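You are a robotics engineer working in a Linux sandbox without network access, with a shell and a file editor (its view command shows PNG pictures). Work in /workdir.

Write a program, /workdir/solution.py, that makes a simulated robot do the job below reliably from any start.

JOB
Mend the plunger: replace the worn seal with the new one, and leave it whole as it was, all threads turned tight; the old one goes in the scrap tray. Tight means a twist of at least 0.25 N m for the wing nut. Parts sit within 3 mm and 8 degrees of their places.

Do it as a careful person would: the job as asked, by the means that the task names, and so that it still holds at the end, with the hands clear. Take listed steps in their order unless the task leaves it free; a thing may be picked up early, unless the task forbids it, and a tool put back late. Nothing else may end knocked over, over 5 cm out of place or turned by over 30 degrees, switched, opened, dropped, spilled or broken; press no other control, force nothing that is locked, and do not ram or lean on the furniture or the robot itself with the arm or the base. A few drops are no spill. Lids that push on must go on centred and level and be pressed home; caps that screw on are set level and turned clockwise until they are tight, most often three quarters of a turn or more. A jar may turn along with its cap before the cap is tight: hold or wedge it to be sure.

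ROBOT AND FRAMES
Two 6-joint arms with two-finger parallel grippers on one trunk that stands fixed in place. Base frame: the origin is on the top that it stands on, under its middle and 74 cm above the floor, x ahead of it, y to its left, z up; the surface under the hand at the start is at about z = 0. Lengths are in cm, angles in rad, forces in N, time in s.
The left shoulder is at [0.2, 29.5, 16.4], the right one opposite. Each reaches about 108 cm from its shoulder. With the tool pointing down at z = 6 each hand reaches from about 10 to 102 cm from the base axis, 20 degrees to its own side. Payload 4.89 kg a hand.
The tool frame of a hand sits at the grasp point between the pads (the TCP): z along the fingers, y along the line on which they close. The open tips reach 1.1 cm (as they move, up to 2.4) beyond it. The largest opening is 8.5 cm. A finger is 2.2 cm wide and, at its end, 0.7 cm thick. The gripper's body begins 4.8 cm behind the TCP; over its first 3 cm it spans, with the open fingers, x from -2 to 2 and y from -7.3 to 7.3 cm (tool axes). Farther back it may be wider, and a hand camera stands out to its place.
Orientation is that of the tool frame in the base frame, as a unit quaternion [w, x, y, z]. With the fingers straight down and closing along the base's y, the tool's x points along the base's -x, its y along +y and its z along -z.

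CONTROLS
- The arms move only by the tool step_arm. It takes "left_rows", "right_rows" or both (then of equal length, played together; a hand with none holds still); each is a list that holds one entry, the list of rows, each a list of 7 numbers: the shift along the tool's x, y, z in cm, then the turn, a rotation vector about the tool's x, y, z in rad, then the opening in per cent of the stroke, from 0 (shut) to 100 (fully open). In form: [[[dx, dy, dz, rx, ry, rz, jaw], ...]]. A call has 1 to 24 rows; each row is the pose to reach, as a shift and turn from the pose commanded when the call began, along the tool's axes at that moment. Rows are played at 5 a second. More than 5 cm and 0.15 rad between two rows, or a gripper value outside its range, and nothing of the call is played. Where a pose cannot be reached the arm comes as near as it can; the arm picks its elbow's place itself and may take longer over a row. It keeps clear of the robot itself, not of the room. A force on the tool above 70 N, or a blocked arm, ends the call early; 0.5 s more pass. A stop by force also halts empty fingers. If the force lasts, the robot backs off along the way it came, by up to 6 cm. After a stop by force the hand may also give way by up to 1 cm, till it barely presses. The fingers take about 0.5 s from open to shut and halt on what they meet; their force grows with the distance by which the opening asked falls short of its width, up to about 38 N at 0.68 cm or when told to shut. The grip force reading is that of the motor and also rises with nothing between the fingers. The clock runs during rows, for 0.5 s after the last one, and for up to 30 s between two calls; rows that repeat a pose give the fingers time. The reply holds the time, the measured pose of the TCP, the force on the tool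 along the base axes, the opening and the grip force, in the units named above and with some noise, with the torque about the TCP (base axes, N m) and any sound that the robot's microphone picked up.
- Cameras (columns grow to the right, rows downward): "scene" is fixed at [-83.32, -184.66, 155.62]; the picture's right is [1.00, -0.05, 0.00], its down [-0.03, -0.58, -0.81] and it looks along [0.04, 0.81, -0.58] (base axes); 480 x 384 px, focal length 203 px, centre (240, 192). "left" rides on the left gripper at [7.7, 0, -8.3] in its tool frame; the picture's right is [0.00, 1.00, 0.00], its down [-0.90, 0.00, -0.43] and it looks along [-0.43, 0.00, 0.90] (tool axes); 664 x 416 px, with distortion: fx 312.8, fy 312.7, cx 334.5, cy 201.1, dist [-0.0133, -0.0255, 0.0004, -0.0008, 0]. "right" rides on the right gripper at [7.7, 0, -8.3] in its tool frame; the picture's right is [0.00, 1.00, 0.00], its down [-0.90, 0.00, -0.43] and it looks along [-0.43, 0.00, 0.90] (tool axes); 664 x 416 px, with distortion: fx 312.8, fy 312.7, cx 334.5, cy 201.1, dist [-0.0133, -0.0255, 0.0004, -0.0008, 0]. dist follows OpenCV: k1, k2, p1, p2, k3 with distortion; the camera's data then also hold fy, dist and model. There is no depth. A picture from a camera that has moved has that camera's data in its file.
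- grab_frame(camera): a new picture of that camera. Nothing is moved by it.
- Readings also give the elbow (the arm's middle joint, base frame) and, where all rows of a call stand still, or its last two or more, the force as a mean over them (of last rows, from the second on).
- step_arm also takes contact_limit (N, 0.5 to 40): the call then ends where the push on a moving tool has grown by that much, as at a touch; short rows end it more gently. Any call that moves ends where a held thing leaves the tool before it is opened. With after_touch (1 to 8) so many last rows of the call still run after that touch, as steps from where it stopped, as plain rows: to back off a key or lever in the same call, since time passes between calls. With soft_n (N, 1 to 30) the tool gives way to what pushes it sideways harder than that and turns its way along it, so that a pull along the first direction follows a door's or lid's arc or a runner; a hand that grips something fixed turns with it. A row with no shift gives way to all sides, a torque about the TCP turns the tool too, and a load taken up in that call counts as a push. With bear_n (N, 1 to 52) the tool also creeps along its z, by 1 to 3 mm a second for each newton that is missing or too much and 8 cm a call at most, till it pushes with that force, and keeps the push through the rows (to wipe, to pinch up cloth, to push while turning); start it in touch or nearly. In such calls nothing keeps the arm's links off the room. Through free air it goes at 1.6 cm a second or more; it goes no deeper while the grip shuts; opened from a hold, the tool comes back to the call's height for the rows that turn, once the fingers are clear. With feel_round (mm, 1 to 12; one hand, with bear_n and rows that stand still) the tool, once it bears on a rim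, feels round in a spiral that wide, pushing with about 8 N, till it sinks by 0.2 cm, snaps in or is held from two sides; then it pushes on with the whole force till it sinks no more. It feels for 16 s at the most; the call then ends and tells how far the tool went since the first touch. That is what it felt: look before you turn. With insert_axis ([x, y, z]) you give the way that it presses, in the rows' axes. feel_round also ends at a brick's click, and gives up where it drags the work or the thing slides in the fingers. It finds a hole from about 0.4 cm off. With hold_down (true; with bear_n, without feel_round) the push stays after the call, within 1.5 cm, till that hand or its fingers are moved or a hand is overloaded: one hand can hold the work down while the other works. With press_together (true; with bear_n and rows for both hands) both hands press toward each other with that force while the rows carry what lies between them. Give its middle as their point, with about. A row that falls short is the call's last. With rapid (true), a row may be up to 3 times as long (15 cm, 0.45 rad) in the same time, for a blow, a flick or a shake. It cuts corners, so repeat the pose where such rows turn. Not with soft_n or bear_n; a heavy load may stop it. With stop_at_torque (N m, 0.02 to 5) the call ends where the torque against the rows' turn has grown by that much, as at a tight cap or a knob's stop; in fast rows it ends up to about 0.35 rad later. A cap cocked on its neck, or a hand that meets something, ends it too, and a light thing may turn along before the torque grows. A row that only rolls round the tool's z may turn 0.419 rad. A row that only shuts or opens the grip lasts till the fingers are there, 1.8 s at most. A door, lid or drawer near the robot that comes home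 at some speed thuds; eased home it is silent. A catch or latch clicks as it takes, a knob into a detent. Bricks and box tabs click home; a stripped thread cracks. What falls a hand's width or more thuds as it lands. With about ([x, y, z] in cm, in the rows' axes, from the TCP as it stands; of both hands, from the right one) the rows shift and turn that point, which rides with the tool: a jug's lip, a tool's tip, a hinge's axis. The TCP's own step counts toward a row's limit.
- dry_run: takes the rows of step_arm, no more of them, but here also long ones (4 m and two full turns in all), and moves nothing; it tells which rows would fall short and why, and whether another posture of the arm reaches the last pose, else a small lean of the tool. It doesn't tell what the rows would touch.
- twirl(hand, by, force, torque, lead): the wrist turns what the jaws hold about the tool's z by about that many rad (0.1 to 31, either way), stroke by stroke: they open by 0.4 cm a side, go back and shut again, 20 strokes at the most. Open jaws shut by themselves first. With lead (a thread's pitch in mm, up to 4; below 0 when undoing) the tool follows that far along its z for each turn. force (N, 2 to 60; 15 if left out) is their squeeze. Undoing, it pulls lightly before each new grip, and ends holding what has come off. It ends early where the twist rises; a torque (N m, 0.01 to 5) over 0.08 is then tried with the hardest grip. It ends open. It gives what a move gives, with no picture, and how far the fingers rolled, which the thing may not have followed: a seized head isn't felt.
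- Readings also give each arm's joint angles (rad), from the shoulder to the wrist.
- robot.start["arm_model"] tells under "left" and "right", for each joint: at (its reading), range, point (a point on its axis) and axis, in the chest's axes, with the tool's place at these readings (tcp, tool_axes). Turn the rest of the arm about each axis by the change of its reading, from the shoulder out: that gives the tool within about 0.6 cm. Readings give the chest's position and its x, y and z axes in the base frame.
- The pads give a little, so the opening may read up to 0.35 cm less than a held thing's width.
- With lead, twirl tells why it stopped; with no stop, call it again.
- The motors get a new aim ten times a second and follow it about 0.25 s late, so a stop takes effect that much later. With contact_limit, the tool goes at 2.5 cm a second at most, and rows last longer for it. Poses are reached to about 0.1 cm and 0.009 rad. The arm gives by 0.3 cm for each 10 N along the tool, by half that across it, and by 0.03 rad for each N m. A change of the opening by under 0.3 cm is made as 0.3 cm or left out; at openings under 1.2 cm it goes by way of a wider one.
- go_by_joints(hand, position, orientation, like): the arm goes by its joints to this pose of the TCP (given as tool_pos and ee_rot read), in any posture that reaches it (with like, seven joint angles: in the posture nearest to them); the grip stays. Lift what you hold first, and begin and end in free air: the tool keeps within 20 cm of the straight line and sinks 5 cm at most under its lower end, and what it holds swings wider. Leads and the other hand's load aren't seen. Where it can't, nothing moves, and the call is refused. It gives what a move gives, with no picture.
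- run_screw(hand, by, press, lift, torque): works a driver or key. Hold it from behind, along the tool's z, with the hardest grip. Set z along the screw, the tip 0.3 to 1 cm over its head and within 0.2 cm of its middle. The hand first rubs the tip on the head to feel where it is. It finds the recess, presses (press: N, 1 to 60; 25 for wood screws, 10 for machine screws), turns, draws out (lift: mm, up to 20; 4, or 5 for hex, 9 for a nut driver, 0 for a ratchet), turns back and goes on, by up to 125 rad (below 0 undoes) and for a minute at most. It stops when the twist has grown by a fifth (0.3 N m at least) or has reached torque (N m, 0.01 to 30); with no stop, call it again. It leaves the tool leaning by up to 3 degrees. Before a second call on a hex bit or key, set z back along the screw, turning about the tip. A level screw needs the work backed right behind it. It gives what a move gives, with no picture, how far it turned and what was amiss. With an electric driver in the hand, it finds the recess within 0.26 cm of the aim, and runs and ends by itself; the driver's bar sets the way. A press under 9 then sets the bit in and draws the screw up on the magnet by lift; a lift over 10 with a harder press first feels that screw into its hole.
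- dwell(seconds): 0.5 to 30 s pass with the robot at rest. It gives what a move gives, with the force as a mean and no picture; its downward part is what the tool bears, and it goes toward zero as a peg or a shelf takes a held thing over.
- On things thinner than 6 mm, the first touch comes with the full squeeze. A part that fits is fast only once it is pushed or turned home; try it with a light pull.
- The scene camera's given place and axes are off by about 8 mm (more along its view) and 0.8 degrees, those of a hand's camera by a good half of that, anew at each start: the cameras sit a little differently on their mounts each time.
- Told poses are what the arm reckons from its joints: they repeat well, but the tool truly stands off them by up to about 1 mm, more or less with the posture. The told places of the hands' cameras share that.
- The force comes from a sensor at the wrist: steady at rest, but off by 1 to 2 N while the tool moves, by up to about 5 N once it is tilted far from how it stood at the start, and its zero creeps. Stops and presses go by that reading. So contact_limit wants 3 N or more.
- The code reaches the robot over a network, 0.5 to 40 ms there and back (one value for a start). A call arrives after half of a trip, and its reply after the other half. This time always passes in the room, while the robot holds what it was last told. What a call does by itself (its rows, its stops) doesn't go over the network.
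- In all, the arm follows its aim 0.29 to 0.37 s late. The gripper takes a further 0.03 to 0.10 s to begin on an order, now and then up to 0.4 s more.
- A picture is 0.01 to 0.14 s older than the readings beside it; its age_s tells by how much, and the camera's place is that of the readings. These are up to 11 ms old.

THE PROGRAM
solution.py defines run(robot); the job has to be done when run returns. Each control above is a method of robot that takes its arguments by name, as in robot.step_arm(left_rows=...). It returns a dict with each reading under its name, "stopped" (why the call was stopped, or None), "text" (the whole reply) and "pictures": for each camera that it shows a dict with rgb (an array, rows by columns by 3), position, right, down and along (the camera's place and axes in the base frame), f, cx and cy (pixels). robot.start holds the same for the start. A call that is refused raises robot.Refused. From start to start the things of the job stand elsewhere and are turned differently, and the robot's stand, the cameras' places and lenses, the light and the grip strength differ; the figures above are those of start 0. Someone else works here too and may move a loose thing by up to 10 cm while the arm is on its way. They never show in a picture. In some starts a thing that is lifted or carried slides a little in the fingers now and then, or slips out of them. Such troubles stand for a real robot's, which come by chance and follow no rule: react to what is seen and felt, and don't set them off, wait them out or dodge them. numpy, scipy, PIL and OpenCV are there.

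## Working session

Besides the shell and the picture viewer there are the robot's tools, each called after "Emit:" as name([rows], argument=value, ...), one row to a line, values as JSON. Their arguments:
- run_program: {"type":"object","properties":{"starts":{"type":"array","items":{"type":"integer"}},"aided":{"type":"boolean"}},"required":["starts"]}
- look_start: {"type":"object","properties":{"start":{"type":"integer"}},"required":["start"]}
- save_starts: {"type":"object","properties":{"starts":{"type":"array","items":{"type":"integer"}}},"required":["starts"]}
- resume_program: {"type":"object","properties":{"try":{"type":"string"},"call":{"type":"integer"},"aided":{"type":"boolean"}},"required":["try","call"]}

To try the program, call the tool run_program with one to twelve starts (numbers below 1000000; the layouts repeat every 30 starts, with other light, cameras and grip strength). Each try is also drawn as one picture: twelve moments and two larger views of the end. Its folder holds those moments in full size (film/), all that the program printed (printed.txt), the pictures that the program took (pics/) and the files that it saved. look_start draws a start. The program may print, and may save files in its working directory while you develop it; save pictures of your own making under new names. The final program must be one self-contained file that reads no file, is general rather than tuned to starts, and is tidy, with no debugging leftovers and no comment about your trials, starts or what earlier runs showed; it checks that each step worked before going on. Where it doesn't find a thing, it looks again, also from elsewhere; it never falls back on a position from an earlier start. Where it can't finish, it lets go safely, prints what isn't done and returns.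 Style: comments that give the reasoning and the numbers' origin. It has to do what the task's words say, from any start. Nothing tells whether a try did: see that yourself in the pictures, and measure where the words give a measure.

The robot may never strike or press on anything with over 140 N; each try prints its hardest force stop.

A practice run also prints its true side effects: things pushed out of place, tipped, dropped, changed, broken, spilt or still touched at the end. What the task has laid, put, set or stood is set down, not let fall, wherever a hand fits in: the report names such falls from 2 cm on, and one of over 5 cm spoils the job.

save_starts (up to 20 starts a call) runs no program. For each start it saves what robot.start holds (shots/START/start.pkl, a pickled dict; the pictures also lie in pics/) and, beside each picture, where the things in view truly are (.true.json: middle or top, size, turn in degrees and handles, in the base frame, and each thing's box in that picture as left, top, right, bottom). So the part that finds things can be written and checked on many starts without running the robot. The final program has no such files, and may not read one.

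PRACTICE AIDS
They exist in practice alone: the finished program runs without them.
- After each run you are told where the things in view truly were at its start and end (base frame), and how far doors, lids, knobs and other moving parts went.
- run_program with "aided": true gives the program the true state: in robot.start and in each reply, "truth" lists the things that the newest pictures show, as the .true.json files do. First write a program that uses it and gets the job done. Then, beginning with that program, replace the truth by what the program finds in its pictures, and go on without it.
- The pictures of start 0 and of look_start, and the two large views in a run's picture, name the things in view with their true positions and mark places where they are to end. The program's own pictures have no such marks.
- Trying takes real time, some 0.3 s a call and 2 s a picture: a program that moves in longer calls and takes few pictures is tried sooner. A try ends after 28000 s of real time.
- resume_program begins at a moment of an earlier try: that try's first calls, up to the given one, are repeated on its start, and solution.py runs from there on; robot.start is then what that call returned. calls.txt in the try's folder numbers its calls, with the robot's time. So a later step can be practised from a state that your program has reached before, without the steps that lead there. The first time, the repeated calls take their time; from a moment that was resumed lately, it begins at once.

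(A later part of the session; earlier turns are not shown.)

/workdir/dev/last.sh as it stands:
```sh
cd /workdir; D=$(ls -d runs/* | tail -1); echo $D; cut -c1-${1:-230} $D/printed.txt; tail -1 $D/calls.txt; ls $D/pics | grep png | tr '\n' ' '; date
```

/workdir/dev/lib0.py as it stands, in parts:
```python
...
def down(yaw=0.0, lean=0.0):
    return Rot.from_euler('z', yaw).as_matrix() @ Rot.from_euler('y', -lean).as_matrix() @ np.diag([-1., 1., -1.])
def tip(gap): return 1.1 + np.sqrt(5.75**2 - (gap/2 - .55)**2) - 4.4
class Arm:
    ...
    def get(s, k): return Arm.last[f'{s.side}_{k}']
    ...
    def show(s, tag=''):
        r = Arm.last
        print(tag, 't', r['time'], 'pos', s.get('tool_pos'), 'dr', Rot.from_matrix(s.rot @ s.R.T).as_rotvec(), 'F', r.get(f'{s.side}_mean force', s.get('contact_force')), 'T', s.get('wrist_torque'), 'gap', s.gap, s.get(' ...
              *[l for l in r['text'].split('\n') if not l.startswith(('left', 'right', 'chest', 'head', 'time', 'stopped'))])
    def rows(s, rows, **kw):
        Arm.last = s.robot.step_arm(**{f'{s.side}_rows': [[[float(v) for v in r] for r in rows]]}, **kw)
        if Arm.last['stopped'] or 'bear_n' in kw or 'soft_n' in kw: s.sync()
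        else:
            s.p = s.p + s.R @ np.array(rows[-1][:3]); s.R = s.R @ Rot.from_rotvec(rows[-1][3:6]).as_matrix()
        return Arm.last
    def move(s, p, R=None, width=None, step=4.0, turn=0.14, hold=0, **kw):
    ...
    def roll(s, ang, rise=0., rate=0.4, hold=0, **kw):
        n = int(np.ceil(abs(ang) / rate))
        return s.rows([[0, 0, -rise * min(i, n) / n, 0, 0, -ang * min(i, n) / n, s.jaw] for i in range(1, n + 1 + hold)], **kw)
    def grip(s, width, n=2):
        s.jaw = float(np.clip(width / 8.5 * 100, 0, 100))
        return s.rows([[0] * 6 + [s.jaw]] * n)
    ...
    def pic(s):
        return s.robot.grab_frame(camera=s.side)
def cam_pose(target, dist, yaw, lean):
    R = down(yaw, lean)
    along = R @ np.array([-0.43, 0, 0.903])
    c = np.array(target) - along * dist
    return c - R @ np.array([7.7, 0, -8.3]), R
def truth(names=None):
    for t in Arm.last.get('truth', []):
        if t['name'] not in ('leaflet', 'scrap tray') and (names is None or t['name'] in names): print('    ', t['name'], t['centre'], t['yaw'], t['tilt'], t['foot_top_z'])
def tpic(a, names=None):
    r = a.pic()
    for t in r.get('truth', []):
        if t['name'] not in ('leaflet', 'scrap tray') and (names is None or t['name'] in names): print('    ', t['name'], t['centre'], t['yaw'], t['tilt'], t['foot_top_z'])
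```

View /workdir/m.png

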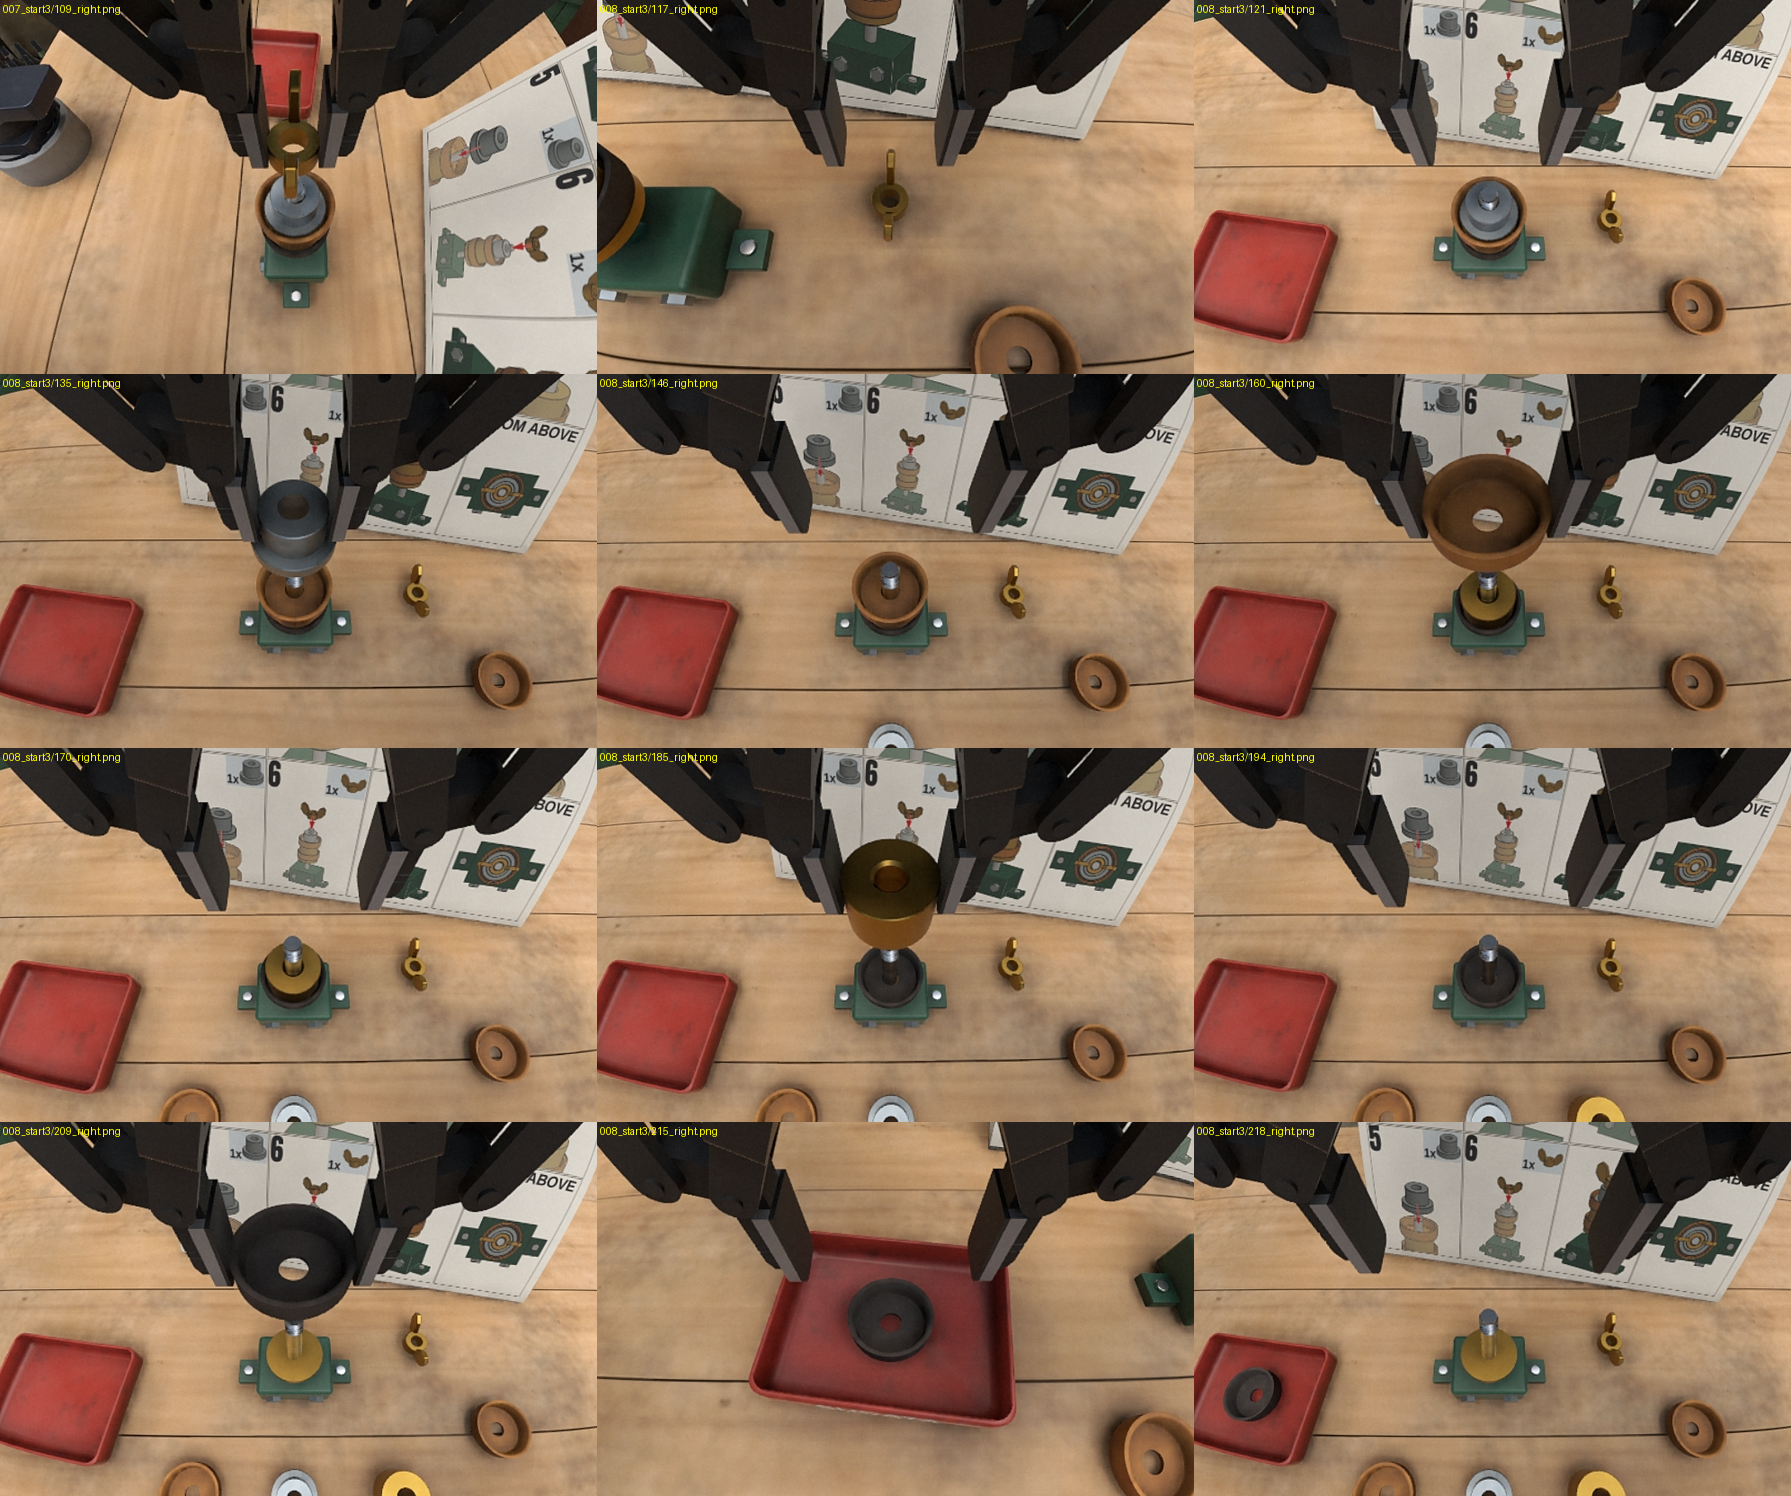

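```bash
cd /workdir && cat > dev/e6.py <<'E'
def run(robot):
    A = Arm(robot, 'right')
    R = down(0)
    A.move([24.2, -31.6, 12], R, hold=2); A.show('ov')
    for yaw in (-1.5, -1, -.5, 0, .5, 1, 1.5, 2, 2.5):
        w = Rot.from_matrix(A.R.T @ down(yaw)).as_rotvec()
        r = robot.dry_run(right_rows=[[[0, 0, 0, *map(float, w), 100], [0, 0, 9.7, *map(float, w), 100]]])
        print(yaw, {k: v for k, v in r.items() if k not in ('pictures', 'truth')})
    for name, dia, tipz, foot, spot in [('new seal', 5.2, 7.05, 6.6, (24.2, -31.6)), ('brass spacer', 4.1, 8.4, 7.0, (19, -21)), ('seal', 5.2, 10.05, 9.8, (19, -3)), ('follower', 3.0, 11.55, 10.2, (19, -12)), ('wing nut', 2.27, 13.0, 12.8, (33.05, -24.93))]:
        print(name)
        h = tipz + tip(dia) - foot
        Rg = down(0.8) if name == 'new seal' else R
        A.move([*spot, A.p[2]], Rg, width=dia + 1.6)
        A.move([*spot, h + 1], Rg, hold=1)
        A.move([*spot, h], Rg, hold=3); A.show(' at')
        A.grip(0); A.show(' g')
        A.move([*spot, 21], Rg)
        A.move([30, -12, 21], R)
        A.move([30, -12, 14.7 + h], R, hold=2); tpic(A, [name])
        for off in (0.4, 0.3, 0.2, 0.1):
            A.move([30 + off, -12, 14.7 + h], R, hold=2)
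            A.move([30 + off, -12, 13.0 + h], R, step=0.1, contact_limit=4, hold=2); A.show(f' off {off}'); truth([name])
            A.move([*A.p[:2], 14.7 + h], R)
        A.move([30, -12, 14.7 + h], R, hold=2)
        if name == 'wing nut': break
        A.move([30, -12, 13.0 + h], R, step=0.1, contact_limit=4, hold=2); A.show(' in'); truth([name])
        A.move([30, -12, foot + h + 0.5], R, step=0.4, contact_limit=5, hold=1); A.show(' down'); truth([name])
        A.move([30, -12, foot + h - 0.3], R, step=0.1, contact_limit=5, hold=1); A.show(' home'); truth([name])
        A.grip(dia + 1.2)
        A.move([30, -12, 21], R, hold=2); tpic(A, [name])
E
cat dev/lib0.py dev/e6.py > solution.py; sed -i 's/r\[.stopped.\] or ..,/(r["stopped"] or "")[:40],/' solution.py dev/lib0.py
```

```text
(no output)
```

Emit:
resume_program(try="runs/008_start3", call=181, aided=true)

```text
start 3: the program ran to its end; ended at 485 s after 139 calls; force stops 0; side effects: pp nut is still touched; picture: runs/009_start3/film.png
truly, at the start (base frame, cm): new seal middle [24.2, -31.6, 0.8], turned -23.0 degrees; brass spacer middle [30.0, -12.0, 8.4], turned -90.0 degrees; seal middle [30.0, -12.0, 10.6], turned -90.0 degrees; follower middle [30.0, -12.0, 11.5], turned -90.0 degrees; wing nut middle [30.0, -12.0, 14.2], turned -90.0 degrees; worn seal middle [30.0, -12.0, 7.4], turned -90.0 degrees; scrap tray top [27.3, 11.5, 0.4], turned -97.0 degrees; leaflet middle [51.2, -20.0, 13.3], turned -100.0 degrees; scrap tray middle [27.3, 11.5, 1.2], turned -97.0 degrees
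truly, at the end (base frame, cm): new seal middle [24.2, -31.6, 0.8], turned -23.0 degrees; brass spacer middle [30.0, -11.9, 8.0], turned -90.0 degrees; seal middle [24.5, -2.4, 0.8], turned -91.0 degrees; follower middle [30.1, -12.0, 10.7], turned -90.0 degrees; wing nut middle [30.0, -12.0, 15.2], turned 167.0 degrees; worn seal middle [27.3, 11.5, 1.2], turned -90.0 degrees; scrap tray top [27.3, 11.5, 0.4], turned -97.0 degrees; leaflet middle [51.2, -20.0, 13.3], turned -100.0 degrees; scrap tray middle [27.3, 11.5, 1.2], turned -97.0 degrees
.3, 0.6, 0.2] T [-0.06, -0.01, -0.01] gap 3.0 41.7 stopped in row 12 (right hand): the forc
     follower [30.5, -12.0, 15.2] -90.0 0 [13.8, 16.5]
 off 0.3 t 430.4 pos [30.25, -12.06, 17.56] dr [0. 0. 0.] F [-1.3, 1.3, -0.5] T [-0.11, 0.05, 0.0] gap 3.0 41.5 stopped in row 10 (right hand): the forc
     follower [30.3, -12.0, 15.1] -90.0 0 [13.8, 16.4]
 off 0.2 t 435.3 pos [30.17, -11.99, 17.54] dr [0. 0. 0.] F [0.3, 0.4, -1.3] T [-0.04, 0.07, 0.01] gap 3.0 41.5 stopped in row 12 (right hand): the forc
     follower [30.2, -12.0, 15.1] -90.0 0 [13.8, 16.4]
 off 0.1 t 440.3 pos [30.12, -11.99, 17.48] dr [0. 0. 0.] F [-0.2, 0.1, -1.0] T [0.02, -0.02, 0.01] gap 3.0 41.8 stopped in row 12 (right hand): the forc
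     follower [30.2, -12.0, 15.0] -90.0 1 [13.7, 16.4]
 in t 446.8 pos [29.99, -12.01, 16.7] dr [ 0.002 -0.004  0.   ] F [0.0, 0.65, -1.67] T [-0.06, 0.01, 0.02] gap 3.0 42.1 
     follower [30.0, -12.0, 14.2] -90.0 0 [12.9, 15.5]
 down t 448.8 pos [30.01, -12.0, 14.42] dr [ 0.002 -0.004  0.   ] F [-0.4, 0.2, -1.0] T [0.01, -0.05, 0.03] gap 3.0 41.6 
     follower [30.0, -12.0, 11.9] -90.0 0 [10.6, 13.3]
 home t 451.4 pos [30.01, -11.98, 13.63] dr [ 0.002 -0.004  0.   ] F [-0.5, 0.3, -1.2] T [-0.01, -0.05, 0.01] gap 3.0 41.4 
     follower [30.1, -12.0, 11.1] -90.0 0 [9.8, 12.5]
     follower [30.1, -12.0, 10.7] -90.0 0 [9.4, 12.0]
wing nut
 at t 458.7 pos [33.1, -24.86, 2.63] dr [ 0.    -0.004 -0.   ] F [-0.07, 0.54, -0.25] T [-0.05, -0.02, -0.01] gap 3.92 0.0 
 g t 459.9 pos [33.1, -24.85, 2.62] dr [ 0.    -0.004 -0.   ] F [0.03, 0.53, -0.06] T [-0.06, 0.04, 0.0] gap 2.27 41.2 
     wing nut [30.0, -12.0, 16.1] 178.0 0 [14.7, 17.5]
 off 0.4 t 468.2 pos [30.45, -11.98, 16.47] dr [0. 0. 0.] F [-0.1, 0.6, 0.2] T [-0.04, -0.02, 0.03] gap 2.27 42.0 stopped in row 12 (right hand): the forc
     wing nut [30.4, -12.0, 15.3] 178.0 0 [13.8, 16.7]
 off 0.3 t 473.3 pos [30.23, -12.05, 16.39] dr [0. 0. 0.] F [-0.3, 0.2, 0.6] T [-0.05, 0.04, 0.03] gap 2.27 41.2 stopped in row 12 (right hand): the forc
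     wing nut [30.0, -12.0, 15.2] 172.0 0 [13.8, 16.6]
 off 0.2 t 478.0 pos [30.2, -12.01, 16.45] dr [0. 0. 0.] F [0.2, 0.0, 0.4] T [-0.07, 0.02, 0.01] gap 2.25 41.8 stopped in row 10 (right hand): the forc
     wing nut [30.0, -12.0, 15.2] 170.0 0 [13.8, 16.6]
 off 0.1 t 482.7 pos [30.18, -12.01, 16.64] dr [0. 0. 0.] F [0.2, 0.0, 0.6] T [-0.02, -0.02, 0.04] gap 2.25 41.9 stopped in row 11 (right hand): the forc
     wing nut [30.0, -12.0, 15.2] 167.0 0 [13.8, 16.6]
```

```bash
bash /workdir/dev/last.sh 400
```

```text
runs/009_start3
ov t 277.5 pos [24.16, -31.27, 12.21] dr [ 0.004 -0.002 -0.004] F [0.4, 0.7, -0.2] T [-0.09, 0.08, 0.02] gap 8.47 0.1 
-1.5 {'stopped': None, 'text': "right hand would fall short: row 1, 2 (row 1: the arm would meet the robot's body; short by 0.0 cm and 0.07 rad; no clear posture reaches the last pose from here; it does with the tool turned by [-0.017, 0.262, 0.0] rad about the base axes)", 'right hand would fall short': "row 1, 2 (row 1: the arm would meet the robot's body; short by 0.0 cm and 0.07 rad; no clear 
-1 {'stopped': None, 'text': "right hand would fall short: row 2 (row 2: the arm would meet the robot's body; short by 3.9 cm and 0.0 rad; no clear posture reaches the last pose from here; it does with the tool turned by [-0.14, 0.227, 0.0] rad about the base axes)", 'right hand would fall short': "row 2 (row 2: the arm would meet the robot's body; short by 3.9 cm and 0.0 rad; no clear posture rea
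-0.5 {'stopped': None, 'text': "right hand would fall short: row 2 (row 2: the arm would meet the robot's body; short by 9.1 cm and 0.0 rad; no clear posture reaches the last pose from here; it does with the tool turned by [-0.227, 0.122, 0.0] rad about the base axes)", 'right hand would fall short': "row 2 (row 2: the arm would meet the robot's body; short by 9.1 cm and 0.0 rad; no clear posture 
0 {'stopped': None, 'text': "right hand would fall short: row 2 (row 2: the arm would meet the robot's body; short by 9.7 cm and 0.0 rad; no clear posture reaches the last pose from here; it does with the tool turned by [-0.192, 0.192, 0.0] rad about the base axes)", 'right hand would fall short': "row 2 (row 2: the arm would meet the robot's body; short by 9.7 cm and 0.0 rad; no clear posture rea
0.5 {'stopped': None, 'text': "right hand would fall short: row 2 (row 2: the arm would meet the robot's body; short by 3.9 cm and 0.0 rad; no clear posture reaches the last pose from here; it does with the tool turned by [-0.244, 0.07, 0.0] rad about the base axes)", 'right hand would fall short': "row 2 (row 2: the arm would meet the robot's body; short by 3.9 cm and 0.0 rad; no clear posture re
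1 {'stopped': None, 'text': "right hand would fall short: row 2 (row 2: the arm would meet the robot's body; short by 3.9 cm and 0.0 rad; no clear posture reaches the last pose from here; it does with the tool turned by [-0.14, -0.227, 0.0] rad about the base axes)", 'right hand would fall short': "row 2 (row 2: the arm would meet the robot's body; short by 3.9 cm and 0.0 rad; no clear posture rea
1.5 {'stopped': None, 'text': "right hand would fall short: row 1, 2 (row 1: the arm would meet the robot's body; short by 0.0 cm and 0.401 rad; no clear posture reaches the last pose from here; it does with the tool turned by [-0.192, -0.175, 0.0] rad about the base axes)", 'right hand would fall short': "row 1, 2 (row 1: the arm would meet the robot's body; short by 0.0 cm and 0.401 rad; no clea
2 {'stopped': None, 'text': "right hand would fall short: row 1, 2 (row 1: the arm would meet the robot's body; short by 0.0 cm and 0.908 rad; no clear posture reaches the last pose from here; it does with the tool turned by [-0.087, -0.244, 0.0] rad about the base axes)", 'right hand would fall short': "row 1, 2 (row 1: the arm would meet the robot's body; short by 0.0 cm and 0.908 rad; no clear 
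2.5 {'stopped': None, 'text': "right hand would fall short: row 1, 2 (row 1: the arm would meet the robot's body; short by 0.0 cm and 1.396 rad; no clear posture reaches the last pose from here; it does with the tool turned by [-0.157, -0.209, 0.0] rad about the base axes)", 'right hand would fall short': "row 1, 2 (row 1: the arm would meet the robot's body; short by 0.0 cm and 1.396 rad; no clea
new seal
 at t 281.4 pos [24.16, -31.25, 6.28] dr [ 0.002  0.001 -0.003] F [-0.3, 0.3, 0.4] T [-0.03, -0.04, 0.02] gap 6.8 0.0 
 g t 282.9 pos [24.16, -31.25, 6.28] dr [ 0.002  0.001 -0.003] F [-0.3, 0.35, 0.31] T [0.01, -0.03, 0.02] gap 0.0 30.5 
     new seal [24.2, -31.6, 0.8] -23.0 0 [0.0, 1.6]
 off 0.4 t 293.5 pos [30.52, -11.65, 19.29] dr [-0.002  0.008  0.   ] F [-0.38, 0.08, -0.05] T [0.02, 0.0, 0.02] gap 0.0 30.4 
     new seal [24.2, -31.6, 0.8] -23.0 0 [0.0, 1.6]
 off 0.3 t 300.2 pos [30.37, -11.66, 19.32] dr [-0.002  0.008  0.   ] F [-0.29, -0.2, 0.24] T [0.02, -0.03, 0.03] gap 0.0 29.9 
     new seal [24.2, -31.6, 0.8] -23.0 0 [0.0, 1.6]
 off 0.2 t 306.8 pos [30.27, -11.67, 19.26] dr [-0.002  0.008  0.   ] F [-0.17, 0.47, 0.11] T [-0.07, -0.02, -0.01] gap 0.0 29.8 
     new seal [24.2, -31.6, 0.8] -23.0 0 [0.0, 1.6]
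 off 0.1 t 313.5 pos [30.17, -11.63, 19.35] dr [-0.002  0.008  0.   ] F [0.22, 0.3, -0.1] T [-0.02, 0.03, 0.02] gap 0.0 29.8 
     new seal [24.2, -31.6, 0.8] -23.0 0 [0.0, 1.6]
 in t 320.1 pos [30.06, -11.67, 19.34] dr [-0.002  0.008  0.   ] F [-0.99, 0.52, 0.22] T [-0.07, -0.13, 0.02] gap 0.0 30.1 
     new seal [24.2, -31.6, 0.8] -23.0 0 [0.0, 1.6]
 down t 322.6 pos [30.14, -11.61, 16.29] dr [0. 0. 0.] F [0.4, 0.7, 1.1] T [-0.05, 0.01, 0.02] gap 0.0 30.1 stopped in row 10 (right hand): the forc
     new seal [24.2, -31.6, 0.8] -23.0 0 [0.0, 1.6]
 home t 323.8 pos [30.13, -11.66, 16.29] dr [0. 0. 0.] F [0.3, 0.6, 0.8] T [-0.05, 0.04, 0.02] gap 0.0 29.8 stopped in row 3 (right hand): the force
     new seal [24.2, -31.6, 0.8] -23.0 0 [0.0, 1.6]
     new seal [24.2, -31.6, 0.8] -23.0 0 [0.0, 1.6]
brass spacer
 at t 331.3 pos [18.97, -20.98, 3.6] dr [ 0.    -0.006 -0.   ] F [0.12, 0.51, 0.03] T [-0.02, 0.0, 0.01] gap 5.67 0.0 
 g t 333.1 pos [18.96, -20.98, 3.6] dr [ 0.    -0.006 -0.   ] F [-0.28, 0.12, 0.6] T [0.01, -0.02, 0.0] gap 4.08 41.4 
     brass spacer [29.9, -12.0, 16.1] -90.0 0 [14.7, 17.5]
 off 0.4 t 341.7 pos [30.3, -12.01, 17.44] dr [0. 0. 0.] F [0.1, 0.3, -2.7] T [-0.04, 0.03, 0.0] gap 4.08 41.9 stopped in row 13 (right hand): the forc
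     brass spacer [30.3, -12.0, 15.2] -90.0 1 [13.8, 16.7]
 off 0.3 t 346.8 pos [30.35, -12.02, 17.37] dr [0. 0. 0.] F [-0.1, 0.8, -2.9] T [-0.07, 0.0, 0.02] gap 4.08 41.7 stopped in row 13 (right hand): the forc
     brass spacer [30.3, -12.0, 15.2] -90.0 3 [13.7, 16.7]
 off 0.2 t 352.5 pos [30.18, -12.04, 17.22] dr [0. 0. 0.] F [-0.1, 0.6, -2.9] T [-0.07, -0.02, 0.0] gap 4.08 41.0 stopped in row 16 (right hand): the forc
     brass spacer [30.2, -12.0, 15.0] -90.0 3 [13.5, 16.5]
 off 0.1 t 359.2 pos [30.1, -11.97, 16.66] dr [0.002 0.004 0.   ] F [-0.29, 0.35, -2.72] T [-0.02, -0.01, -0.01] gap 4.08 41.0 
     brass spacer [30.1, -11.9, 14.4] -90.0 4 [12.9, 16.0]
 in t 365.8 pos [30.04, -11.98, 16.67] dr [0.002 0.004 0.   ] F [0.24, 0.32, -2.6] T [-0.01, 0.01, 0.04] gap 4.08 41.6 
     brass spacer [30.0, -12.0, 14.5] -90.0 4 [12.9, 16.0]
 down t 369.4 pos [30.05, -11.97, 11.17] dr [0.002 0.004 0.   ] F [0.1, 0.5, -2.3] T [-0.04, 0.04, 0.02] gap 4.08 41.9 
     brass spacer [30.0, -12.0, 8.9] -90.0 3 [7.4, 10.5]
 home t 372.1 pos [30.03, -11.98, 10.33] dr [0.002 0.004 0.   ] F [-0.3, 0.0, -1.8] T [0.0, -0.05, 0.03] gap 4.08 41.5 
     brass spacer [30.0, -12.0, 8.1] -90.0 3 [6.6, 9.6]
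     brass spacer [30.0, -11.9, 8.0] -90.0 0 [6.6, 9.4]
seal
 at t 379.6 pos [18.93, -3.08, 2.34] dr [0.002 0.004 0.   ] F [-0.11, 0.5, -0.05] T [-0.03, -0.02, 0.0] gap 6.85 0.1 
 g t 381.0 pos [18.89, -3.07, 2.43] dr [0.002 0.002 0.   ] F [-0.81, 0.02, 2.49] T [-0.08, -0.03, -0.02] gap 0.0 32.9 
     seal [24.5, -2.4, 0.8] -91.0 0 [0.0, 1.6]
 off 0.4 t 388.9 pos [30.45, -11.97, 16.26] dr [0. 0. 0.] F [-0.2, 0.5, 0.8] T [-0.06, -0.01, -0.01] gap 0.0 33.1 stopped in row 10 (right hand): the forc
     seal [24.5, -2.4, 0.8] -91.0 0 [0.0, 1.6]
 off 0.3 t 393.4 pos [30.24, -12.06, 16.25] dr [0. 0. 0.] F [-0.1, 0.8, 0.1] T [-0.09, 0.0, 0.02] gap 0.0 32.2 stopped in row 10 (right hand): the forc
     seal [24.5, -2.4, 0.8] -91.0 0 [0.0, 1.6]
 off 0.2 t 398.0 pos [30.27, -11.93, 16.27] dr [0. 0. 0.] F [-0.4, 0.4, 0.3] T [-0.04, -0.05, 0.01] gap 0.0 32.6 stopped in row 10 (right hand): the forc
     seal [24.5, -2.4, 0.8] -91.0 0 [0.0, 1.6]
 off 0.1 t 402.6 pos [30.03, -12.01, 16.24] dr [0. 0. 0.] F [0.0, 0.5, 0.3] T [-0.06, -0.02, 0.01] gap 0.0 32.8 stopped in row 10 (right hand): the forc
     seal [24.5, -2.4, 0.8] -91.0 0 [0.0, 1.6]
 in t 407.1 pos [30.02, -12.01, 16.25] dr [0. 0. 0.] F [-0.2, 0.9, 0.2] T [-0.1, -0.03, 0.02] gap 0.0 32.2 stopped in row 10 (right hand): the forc
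     seal [24.5, -2.4, 0.8] -91.0 0 [0.0, 1.6]
 down t 408.0 pos [30.02, -12.01, 16.25] dr [0. 0. 0.] F [-0.1, 1.0, 0.6] T [-0.09, -0.04, 0.01] gap 0.0 32.9 stopped in row 2 (right hand): the force
     seal [24.5, -2.4, 0.8] -91.0 0 [0.0, 1.6]
 home t 409.2 pos [30.02, -12.01, 16.25] dr [0. 0. 0.] F [-0.2, 0.9, 0.6] T [-0.08, -0.04, 0.01] gap 0.0 33.1 stopped in row 3 (right hand): the force
     seal [24.5, -2.4, 0.8] -91.0 0 [0.0, 1.6]
     seal [24.5, -2.4, 0.8] -91.0 0 [0.0, 1.6]
follower
 at t 416.5 pos [18.96, -12.06, 3.76] dr [ 0.002  0.004 -0.   ] F [0.03, 0.68, 0.05] T [-0.13, 0.01, 0.02] gap 4.6 0.0 
 g t 417.7 pos [18.96, -12.05, 3.77] dr [ 0.002  0.004 -0.   ] F [0.01, 0.33, 0.19] T [-0.06, 0.01, 0.02] gap 3.0 41.7 
     follower [30.0, -12.0, 16.0] -90.0 0 [14.7, 17.3]
 off 0.4 t 425.8 pos [30.47, -11.97, 17.63] dr [0. 0. 0.] F [-0.3, 0.6, 0.2] T [-0.06, -0.01, -0.01] gap 3.0 41.7 stopped in row 12 (right hand): the forc
     follower [30.5, -12.0, 15.2] -90.0 0 [13.8, 16.5]
 off 0.3 t 430.4 pos [30.25, -12.06, 17.56] dr [0. 0. 0.] F [-1.3, 1.3, -0.5] T [-0.11, 0.05, 0.0] gap 3.0 41.5 stopped in row 10 (right hand): the forc
     follower [30.3, -12.0, 15.1] -90.0 0 [13.8, 16.4]
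 off 0.2 t 435.3 pos [30.17, -11.99, 17.54] dr [0. 0. 0.] F [0.3, 0.4, -1.3] T [-0.04, 0.07, 0.01] gap 3.0 41.5 stopped in row 12 (right hand): the forc
     follower [30.2, -12.0, 15.1] -90.0 0 [13.8, 16.4]
 off 0.1 t 440.3 pos [30.12, -11.99, 17.48] dr [0. 0. 0.] F [-0.2, 0.1, -1.0] T [0.02, -0.02, 0.01] gap 3.0 41.8 stopped in row 12 (right hand): the forc
     follower [30.2, -12.0, 15.0] -90.0 1 [13.7, 16.4]
 in t 446.8 pos [29.99, -12.01, 16.7] dr [ 0.002 -0.004  0.   ] F [0.0, 0.65, -1.67] T [-0.06, 0.01, 0.02] gap 3.0 42.1 
     follower [30.0, -12.0, 14.2] -90.0 0 [12.9, 15.5]
 down t 448.8 pos [30.01, -12.0, 14.42] dr [ 0.002 -0.004  0.   ] F [-0.4, 0.2, -1.0] T [0.01, -0.05, 0.03] gap 3.0 41.6 
     follower [30.0, -12.0, 11.9] -90.0 0 [10.6, 13.3]
 home t 451.4 pos [30.01, -11.98, 13.63] dr [ 0.002 -0.004  0.   ] F [-0.5, 0.3, -1.2] T [-0.01, -0.05, 0.01] gap 3.0 41.4 
     follower [30.1, -12.0, 11.1] -90.0 0 [9.8, 12.5]
     follower [30.1, -12.0, 10.7] -90.0 0 [9.4, 12.0]
wing nut
 at t 458.7 pos [33.1, -24.86, 2.63] dr [ 0.    -0.004 -0.   ] F [-0.07, 0.54, -0.25] T [-0.05, -0.02, -0.01] gap 3.92 0.0 
 g t 459.9 pos [33.1, -24.85, 2.62] dr [ 0.    -0.004 -0.   ] F [0.03, 0.53, -0.06] T [-0.06, 0.04, 0.0] gap 2.27 41.2 
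     wing nut [30.0, -12.0, 16.1] 178.0 0 [14.7, 17.5]
 off 0.4 t 468.2 pos [30.45, -11.98, 16.47] dr [0. 0. 0.] F [-0.1, 0.6, 0.2] T [-0.04, -0.02, 0.03] gap 2.27 42.0 stopped in row 12 (right hand): the forc
     wing nut [30.4, -12.0, 15.3] 178.0 0 [13.8, 16.7]
 off 0.3 t 473.3 pos [30.23, -12.05, 16.39] dr [0. 0. 0.] F [-0.3, 0.2, 0.6] T [-0.05, 0.04, 0.03] gap 2.27 41.2 stopped in row 12 (right hand): the forc
     wing nut [30.0, -12.0, 15.2] 172.0 0 [13.8, 16.6]
 off 0.2 t 478.0 pos [30.2, -12.01, 16.45] dr [0. 0. 0.] F [0.2, 0.0, 0.4] T [-0.07, 0.02, 0.01] gap 2.25 41.8 stopped in row 10 (right hand): the forc
     wing nut [30.0, -12.0, 15.2] 170.0 0 [13.8, 16.6]
 off 0.1 t 482.7 pos [30.18, -12.01, 16.64] dr [0. 0. 0.] F [0.2, 0.0, 0.6] T [-0.02, -0.02, 0.04] gap 2.25 41.9 stopped in row 11 (right hand): the forc
     wing nut [30.0, -12.0, 15.2] 167.0 0 [13.8, 16.6]
320 484.7 s step_arm
238_right.png 259_right.png 268_right.png 289_right.png 297_right.png 318_right.png 326_right.png 346_right.png 355_right.png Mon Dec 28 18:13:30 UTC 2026
```

```bash
cd /workdir && grep -ho '"name": "new seal"[^}]*' shots/*/pics/*.true.json | grep -o '"tilt": [0-9]*' | sort | uniq -c; cat > dev/e7.py <<'E'
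def where(A, name):
    r = A.pic()
    for t in r['truth']:
        if t['name'] == name: print('   found', t['centre'], t['yaw']); return t['centre'][:2]
def run(robot):
    A = Arm(robot, 'right'); L = Arm(robot, 'left')
    R = down(0)
    A.move([35, -45, 40], R)
    L.move([30, -12, 28], R)
    for name, dia, tipz, foot, spot, off in [('new seal', 5.2, 7.2, 6.6, (24.2, -31.6), (.3, 0)), ('brass spacer', 4.1, 8.4, 7.0, (19, -21), (.2, .2)), ('seal', 5.2, 10.3, 9.8, (19, -3), (0, -.3)), ('follower', 3.0, 11.55, 10.2, (19, -12), (-.3, 0)), ('wing nut', 2.27, 13.0, 12.8, (33.05, -24.93), (0, 0))]:
        print(name)
        H = L if name == 'new seal' else A
        h = tipz + tip(dia) - foot
        H.move([*spot, 22], R, width=dia + 1.6)
        H.move([*spot, 8], R, hold=2)
        spot = where(H, name)
        H.move([*spot, 8], R, hold=2)
        spot = where(H, name)
        H.move([*spot, h], R, hold=3); H.show(' at')
        H.grip(0); H.show(' g')
        H.move([*spot, 21], R)
        H.move([30, -12, 21], R)
        if name == 'wing nut': break
        H.move([30 + off[0], -12 + off[1], 14.2 + h], R, hold=2); tpic(H, [name])
        H.rows([[0]*6+[H.jaw]]*3, bear_n=5, feel_round=5); H.show(' felt'); truth([name])
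        print({k: v for k, v in Arm.last.items() if not k.startswith(('left', 'right', 'chest', 'head', 'time', 'text', 'truth', 'pictures'))})
        H.move([*H.p[:2], foot + h - 0.3], R, step=0.3, contact_limit=5, hold=1); H.show(' home'); truth([name])
        H.grip(dia + 1.2)
        H.move([30, -12, 21], R, hold=2); tpic(H, [name])
        if H is L:
            L.move([35, 35, 35], R); A.move([25, -25, 30], R)
    A.move([30, -12, 14.3 + h], down(np.pi/2), hold=2)
    A.move([30, -12, 13.3 + h], step=0.1, contact_limit=4); A.show('seat'); truth(['wing nut'])
    for k in range(16):
        A.roll(-np.pi, -0.0875, hold=2, rate=0.2, stop_at_torque=0.15); A.show(f' turned{k}'); truth(['wing nut'])
        if Arm.last['stopped']: break
        A.grip(7.5)
        A.roll(np.pi)
        A.grip(0)
    for k in range(12):
        A.roll(-0.04, hold=3); A.show(' tighten'); truth(['wing nut'])
        if abs(A.get('wrist_torque')[2]) > 0.5: break
E
cat dev/lib0.py dev/e7.py > solution.py
```

```text
     66 "tilt": 0
```

Emit:
resume_program(try="runs/008_start3", call=181, aided=true)

```text
start 3: the program ran to its end; ended at 523 s after 132 calls; force stops 0; side effects: pp nut is still touched; picture: runs/010_start3/film.png
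truly, at the start (base frame, cm): new seal middle [24.2, -31.6, 0.8], turned -23.0 degrees; brass spacer middle [30.0, -12.0, 8.4], turned -90.0 degrees; seal middle [30.0, -12.0, 10.6], turned -90.0 degrees; follower middle [30.0, -12.0, 11.5], turned -90.0 degrees; wing nut middle [30.0, -12.0, 14.2], turned -90.0 degrees; worn seal middle [30.0, -12.0, 7.4], turned -90.0 degrees; scrap tray top [27.3, 11.5, 0.4], turned -97.0 degrees; leaflet middle [51.2, -20.0, 13.3], turned -100.0 degrees; scrap tray middle [27.3, 11.5, 1.2], turned -97.0 degrees
truly, at the end (base frame, cm): new seal middle [24.2, -31.6, 0.8], turned -23.0 degrees; brass spacer middle [30.0, -12.0, 8.0], turned -89.0 degrees; seal middle [30.0, -12.1, 10.2], turned -90.0 degrees; follower middle [30.0, -12.0, 11.1], turned -90.0 degrees; wing nut middle [30.0, -12.0, 14.2], turned 72.0 degrees; worn seal middle [27.3, 11.5, 1.2], turned -90.0 degrees; scrap tray top [27.3, 11.5, 0.4], turned -97.0 degrees; leaflet middle [51.2, -20.0, 13.3], turned -100.0 degrees; scrap tray middle [27.3, 11.5, 1.2], turned -97.0 degrees
] F [-0.63, -0.04, 0.14] T [-0.03, -0.06, 0.0] gap 2.27 41.8 
     wing nut [30.0, -12.0, 14.3] -95.0 0 [12.9, 15.7]
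 turned10 t 505.5 pos [30.0, -12.0, 15.42] dr [0. 0. 0.] F [0.56, 0.58, 0.38] T [-0.04, -0.05, -0.1] gap 2.27 41.6 stopped in row 18 (right hand): the torq
     wing nut [30.0, -12.0, 14.2] 85.0 0 [12.8, 15.6]
 tighten t 506.9 pos [30.0, -12.0, 15.42] dr [-0.     0.     0.012] F [0.4, 0.45, 0.4] T [-0.13, 0.06, 0.25] gap 2.27 42.3 
     wing nut [30.0, -12.0, 14.2] 84.0 0 [12.8, 15.6]
 tighten t 508.4 pos [30.0, -12.0, 15.42] dr [-0.     0.     0.009] F [0.11, 0.32, 0.13] T [-0.03, 0.04, 0.31] gap 2.27 41.5 
     wing nut [30.0, -12.0, 14.2] 81.0 0 [12.8, 15.6]
 tighten t 509.8 pos [30.0, -12.0, 15.42] dr [-0.     0.     0.015] F [-0.11, 0.45, 0.34] T [-0.08, -0.02, 0.28] gap 2.27 42.0 
     wing nut [30.0, -12.0, 14.2] 79.0 0 [12.8, 15.6]
 tighten t 511.2 pos [30.0, -12.0, 15.42] dr [-0.001  0.002  0.012] F [0.19, 0.02, 0.26] T [-0.04, 0.04, 0.34] gap 2.27 42.0 
     wing nut [30.0, -12.0, 14.2] 77.0 0 [12.8, 15.6]
 tighten t 512.6 pos [30.01, -12.0, 15.42] dr [0.    0.003 0.016] F [0.47, 0.09, 0.16] T [-0.05, 0.08, 0.33] gap 2.27 42.0 
     wing nut [30.0, -12.0, 14.2] 75.0 0 [12.8, 15.6]
 tighten t 514.0 pos [30.01, -12.0, 15.42] dr [0.    0.006 0.011] F [0.12, 0.35, 0.35] T [-0.08, 0.03, 0.34] gap 2.27 41.6 
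     wing nut [30.0, -12.0, 14.2] 72.0 0 [12.8, 15.6]
 tighten t 515.5 pos [30.0, -11.99, 15.41] dr [-0.001 -0.003  0.011] F [-0.31, 0.17, 0.24] T [-0.04, -0.04, 0.33] gap 2.27 42.0 
     wing nut [30.0, -12.0, 14.2] 72.0 0 [12.8, 15.6]
 tighten t 516.9 pos [30.0, -11.98, 15.41] dr [-0.002 -0.001  0.017] F [0.14, 0.44, 0.68] T [0.03, -0.01, 0.27] gap 2.27 41.8 
     wing nut [30.0, -12.0, 14.2] 72.0 0 [12.8, 15.6]
 tighten t 518.3 pos [30.0, -11.98, 15.41] dr [-0.002 -0.001  0.012] F [0.17, 0.89, 0.21] T [-0.13, -0.02, 0.23] gap 2.27 41.4 
     wing nut [30.0, -12.0, 14.2] 72.0 0 [12.8, 15.6]
 tighten t 519.7 pos [30.0, -11.98, 15.41] dr [-0.002 -0.001  0.009] F [-0.36, 0.21, -0.28] T [-0.02, -0.07, 0.21] gap 2.27 41.9 
     wing nut [30.0, -12.0, 14.2] 72.0 0 [12.8, 15.6]
 tighten t 521.1 pos [30.01, -11.97, 15.41] dr [-0.002 -0.001  0.006] F [-0.09, 0.49, -0.1] T [-0.07, -0.03, 0.16] gap 2.27 41.8 
     wing nut [30.0, -12.0, 14.2] 72.0 0 [12.8, 15.6]
 tighten t 522.5 pos [30.01, -11.97, 15.41] dr [-0.003 -0.003  0.006] F [-0.17, 0.58, 0.11] T [-0.08, -0.03, 0.1] gap 2.27 41.6 
     wing nut [30.0, -12.0, 14.2] 72.0 0 [12.8, 15.6]
```

```bash
bash /workdir/dev/last.sh 400 | head -75
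```

```text
runs/010_start3
new seal
   found [24.2, -31.6, 0.8] -23.0
   found [24.2, -31.6, 0.8] -23.0
 at t 286.4 pos [24.14, -31.6, 19.24] dr [ 0.002 -0.002  0.   ] F [0.6, 0.4, -0.3] T [-0.05, 0.08, 0.01] gap 6.85 0.0 
 g t 288.0 pos [24.14, -31.6, 19.23] dr [ 0.002 -0.002  0.   ] F [0.38, 0.62, -0.25] T [-0.12, 0.03, 0.01] gap 0.0 33.9 
     new seal [24.2, -31.6, 0.8] -23.0 0 [0.0, 1.6]
 felt t 305.3 pos [30.19, -11.99, 19.75] dr [0. 0. 0.] F [0.29, 0.23, 0.01] T [-0.06, 0.01, 0.0] gap 0.0 34.4 
     new seal [24.2, -31.6, 0.8] -23.0 0 [0.0, 1.6]
{'stopped': None}
 home t 308.7 pos [30.21, -11.95, 16.21] dr [0. 0. 0.] F [0.8, -0.3, 0.6] T [0.02, 0.08, 0.02] gap 0.0 33.7 stopped in row 14 (left hand): the force
     new seal [24.2, -31.6, 0.8] -23.0 0 [0.0, 1.6]
     new seal [24.2, -31.6, 0.8] -23.0 0 [0.0, 1.6]
brass spacer
   found [19.0, -21.0, 1.4] -90.0
   found [19.0, -21.0, 1.4] -90.0
 at t 322.7 pos [18.91, -20.85, 3.79] dr [ 0.     0.004 -0.008] F [-0.12, 0.61, -0.17] T [-0.08, -0.04, 0.01] gap 5.67 0.2 
 g t 324.5 pos [18.9, -20.85, 3.79] dr [-0.002  0.004 -0.008] F [-0.51, 0.87, 0.5] T [-0.11, -0.01, 0.01] gap 4.08 41.8 
     brass spacer [30.3, -11.8, 15.5] -90.0 0 [14.1, 16.9]
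 felt t 339.2 pos [30.01, -12.02, 11.42] dr [0. 0. 0.] F [-0.63, 0.43, -1.55] T [-0.02, 0.02, 0.01] gap 4.08 42.1  the right tool went since the first touch: [-0.23, -0.2, -6.22]
     brass spacer [30.0, -12.0, 9.0] -90.0 4 [7.5, 10.6]
{'stopped': None, 'the right tool went since the first touch': [-0.23, -0.2, -6.22]}
 home t 340.8 pos [29.96, -12.01, 10.47] dr [-0.002  0.006  0.002] F [-1.1, 0.4, 0.0] T [-0.02, -0.07, 0.02] gap 4.08 41.4 
     brass spacer [30.0, -12.0, 8.1] -89.0 2 [6.6, 9.6]
     brass spacer [30.0, -12.0, 8.0] -89.0 0 [6.6, 9.4]
seal
   found [19.0, -3.0, 0.8] -90.0
   found [19.0, -3.0, 0.8] -90.0
 at t 349.7 pos [18.96, -2.98, 2.61] dr [0.    0.002 0.002] F [0.32, 0.83, -0.61] T [-0.09, 0.05, 0.0] gap 6.85 0.0 
 g t 351.0 pos [18.95, -2.98, 2.62] dr [0.    0.002 0.002] F [0.22, 0.66, -0.4] T [-0.06, 0.05, 0.0] gap 5.2 41.9 
     seal [30.0, -12.3, 15.0] -90.0 0 [14.2, 15.8]
 felt t 364.4 pos [29.91, -12.09, 12.0] dr [0. 0. 0.] F [-0.27, 1.03, 1.58] T [-0.05, 0.03, 0.0] gap 5.2 42.0 stopped in row 3 (right hand): it sank a the right tool went since the first touch: [-0.05, 0.12, -4.3]
     seal [30.0, -12.1, 10.2] -90.0 0 [9.4, 11.0]
{'stopped': 'stopped in row 3 (right hand): it sank and bears again, or is held from two sides; the commanded pose is now the measured one', 'the right tool went since the first touch': [-0.05, 0.12, -4.3], 'stopped in row 3 (right hand)': 'it sank and bears again, or is held from two sides; the commanded pose is now the measured one'}
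 home t 365.4 pos [29.92, -12.1, 12.11] dr [-0.     0.002  0.002] F [-0.2, 0.3, -0.3] T [-0.02, -0.02, 0.0] gap 5.2 41.8 
     seal [30.0, -12.1, 10.3] -90.0 0 [9.5, 11.1]
     seal [30.0, -12.1, 10.2] -90.0 0 [9.4, 11.0]
follower
   found [22.4, -7.8, 1.3] -90.0
   found [22.4, -7.8, 1.3] -90.0
 at t 374.3 pos [22.41, -7.8, 3.71] dr [-0.    -0.     0.002] F [-0.15, 0.18, 0.01] T [0.05, -0.01, 0.0] gap 4.55 0.2 
 g t 376.2 pos [22.41, -7.8, 3.71] dr [ 0.002 -0.002  0.002] F [-0.45, 0.12, 0.55] T [0.04, -0.06, 0.01] gap 3.0 41.7 
     follower [29.7, -12.0, 15.5] -90.0 0 [14.2, 16.8]
 felt t 387.9 pos [29.99, -12.03, 13.49] dr [0. 0. 0.] F [0.48, 0.47, 0.13] T [-0.08, -0.03, 0.01] gap 3.0 41.4 stopped in row 3 (right hand): it sank a the right tool went since the first touch: [0.2, -0.02, -3.91]
     follower [30.0, -12.0, 11.1] -90.0 0 [9.8, 12.4]
{'stopped': 'stopped in row 3 (right hand): it sank and bears again, or is held from two sides; the commanded pose is now the measured one', 'the right tool went since the first touch': [0.2, -0.02, -3.91], 'stopped in row 3 (right hand)': 'it sank and bears again, or is held from two sides; the commanded pose is now the measured one'}
 home t 388.9 pos [29.97, -12.04, 13.68] dr [ 0.    -0.008  0.002] F [0.1, -0.2, -1.4] T [0.04, 0.02, 0.0] gap 3.0 41.1 
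     follower [30.0, -12.0, 11.3] -90.0 0 [10.0, 12.6]
     follower [30.0, -12.0, 11.1] -90.0 0 [9.8, 12.4]
wing nut
   found [33.0, -24.9, 1.4] 178.0
   found [33.0, -24.9, 1.4] 178.0
 at t 397.7 pos [32.98, -24.9, 2.63] dr [0.    0.    0.002] F [0.7, 0.77, -0.32] T [-0.09, 0.01, 0.02] gap 3.92 0.1 
 g t 398.9 pos [32.98, -24.9, 2.63] dr [0.    0.    0.002] F [0.29, 0.85, 0.13] T [-0.08, 0.03, 0.01] gap 2.27 41.9 
seat t 407.3 pos [30.0, -12.0, 16.44] dr [0. 0. 0.] F [0.3, 0.7, 0.5] T [-0.09, 0.03, 0.01] gap 2.27 42.3 stopped in row 7 (right hand): the force
     wing nut [30.0, -12.0, 15.2] -94.0 0 [13.8, 16.6]
 turned0 t 412.3 pos [30.01, -12.05, 16.36] dr [-0.001 -0.001  0.001] F [-0.1, 0.26, 0.1] T [-0.06, -0.02, 0.0] gap 2.27 42.1 
     wing nut [30.0, -12.0, 15.1] 86.0 0 [13.7, 16.5]
 turned1 t 421.5 pos [30.01, -12.02, 16.31] dr [-0.003  0.003 -0.   ] F [0.24, 0.1, -0.07] T [0.05, 0.02, 0.02] gap 2.27 42.1 
     wing nut [30.0, -12.0, 15.0] -94.0 0 [13.6, 16.4]
 turned2 t 430.8 pos [30.0, -12.03, 16.17] dr [-0.004  0.001  0.007] F [-0.01, 0.64, -0.17] T [-0.07, 0.02, -0.02] gap 2.27 41.9 
     wing nut [30.0, -12.0, 14.9] 86.0 0 [13.5, 16.3]
 turned3 t 440.1 pos [29.99, -12.01, 16.05] dr [0.001 0.001 0.001] F [0.51, 0.05, 0.14] T [0.0, -0.02, 0.0] gap 2.27 41.9 
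     wing nut [30.0, -12.0, 14.8] -94.0 0 [13.4, 16.2]
 turned4 t 449.5 pos [30.02, -12.04, 16.02] dr [-0.001  0.001 -0.   ] F [-0.38, 0.16, -0.32] T [-0.01, -0.07, -0.01] gap 2.27 41.8 
     wing nut [30.0, -12.0, 14.7] 85.0 0 [13.3, 16.1]
 turned5 t 458.8 pos [30.0, -12.01, 15.91] dr [-0.004  0.001  0.001] F [0.0, 0.48, 0.22] T [-0.04, -0.01, 0.0] gap 2.27 41.7 
     wing nut [30.0, -12.0, 14.6] -95.0 0 [13.2, 16.0]
 turned6 t 468.1 pos [30.03, -12.03, 15.8] dr [-0.003 -0.     0.001] F [-0.07, 0.71, -0.05] T [-0.08, 0.13, 0.01] gap 2.27 41.7 
     wing nut [30.0, -12.0, 14.6] 85.0 0 [13.2, 16.0]
 turned7 t 477.3 pos [30.02, -12.05, 15.71] dr [0.001 0.001 0.   ] F [-0.16, 0.22, 0.04] T [-0.07, 0.03, -0.01] gap 2.27 41.4 
     wing nut [30.0, -12.0, 14.5] -95.0 0 [13.1, 15.9]
 turned8 t 486.6 pos [30.0, -12.01, 15.61] dr [-0.004  0.001  0.004] F [-0.34, 0.05, 0.19] T [0.02, 0.01, -0.01] gap 2.27 42.0 
     wing nut [30.0, -12.0, 14.4] 85.0 0 [13.0, 15.8]
 turned9 t 495.9 pos [30.01, -12.05, 15.54] dr [-0.001  0.001 -0.001] F [-0.63, -0.04, 0.14] T [-0.03, -0.06, 0.0] gap 2.27 41.8 
```

```bash
cd /workdir && tail -14 runs/010_start3/calls.txt | head -3; cat > dev/e8.py <<'E'
def run(robot):
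    A = Arm(robot, 'right'); L = Arm(robot, 'left')
    for k in range(30):
        A.roll(-0.04, hold=2); A.show(' tighten'); truth(['wing nut'])
        if abs(A.get('wrist_torque')[2]) > 1.6: break
    A.grip(7.5); A.move([30, -12, 22]); tpic(A, ['wing nut'])
    A.move([30, -15, 35], down(0), width=8.5, hold=2); A.show('A')
    print(Arm.last['right_joint angles'], Arm.last['right_elbow'])
    p, R = cam_pose([28, -15, 48], 42, -np.pi/2, 1.12); L.move(p, R, hold=3); L.show('L'); L.pic()
    A.move([30, -15, 35], down(-np.pi/2), width=6.8, hold=2); L.pic()
    A.move([30, -15, 35], down(-np.pi/2), width=3.9, hold=2); L.pic()
E
cat dev/lib0.py dev/e8.py > solution.py
```

```text
300 501.1 s step_arm
301 505.5 s step_arm
302 506.9 s step_arm
```

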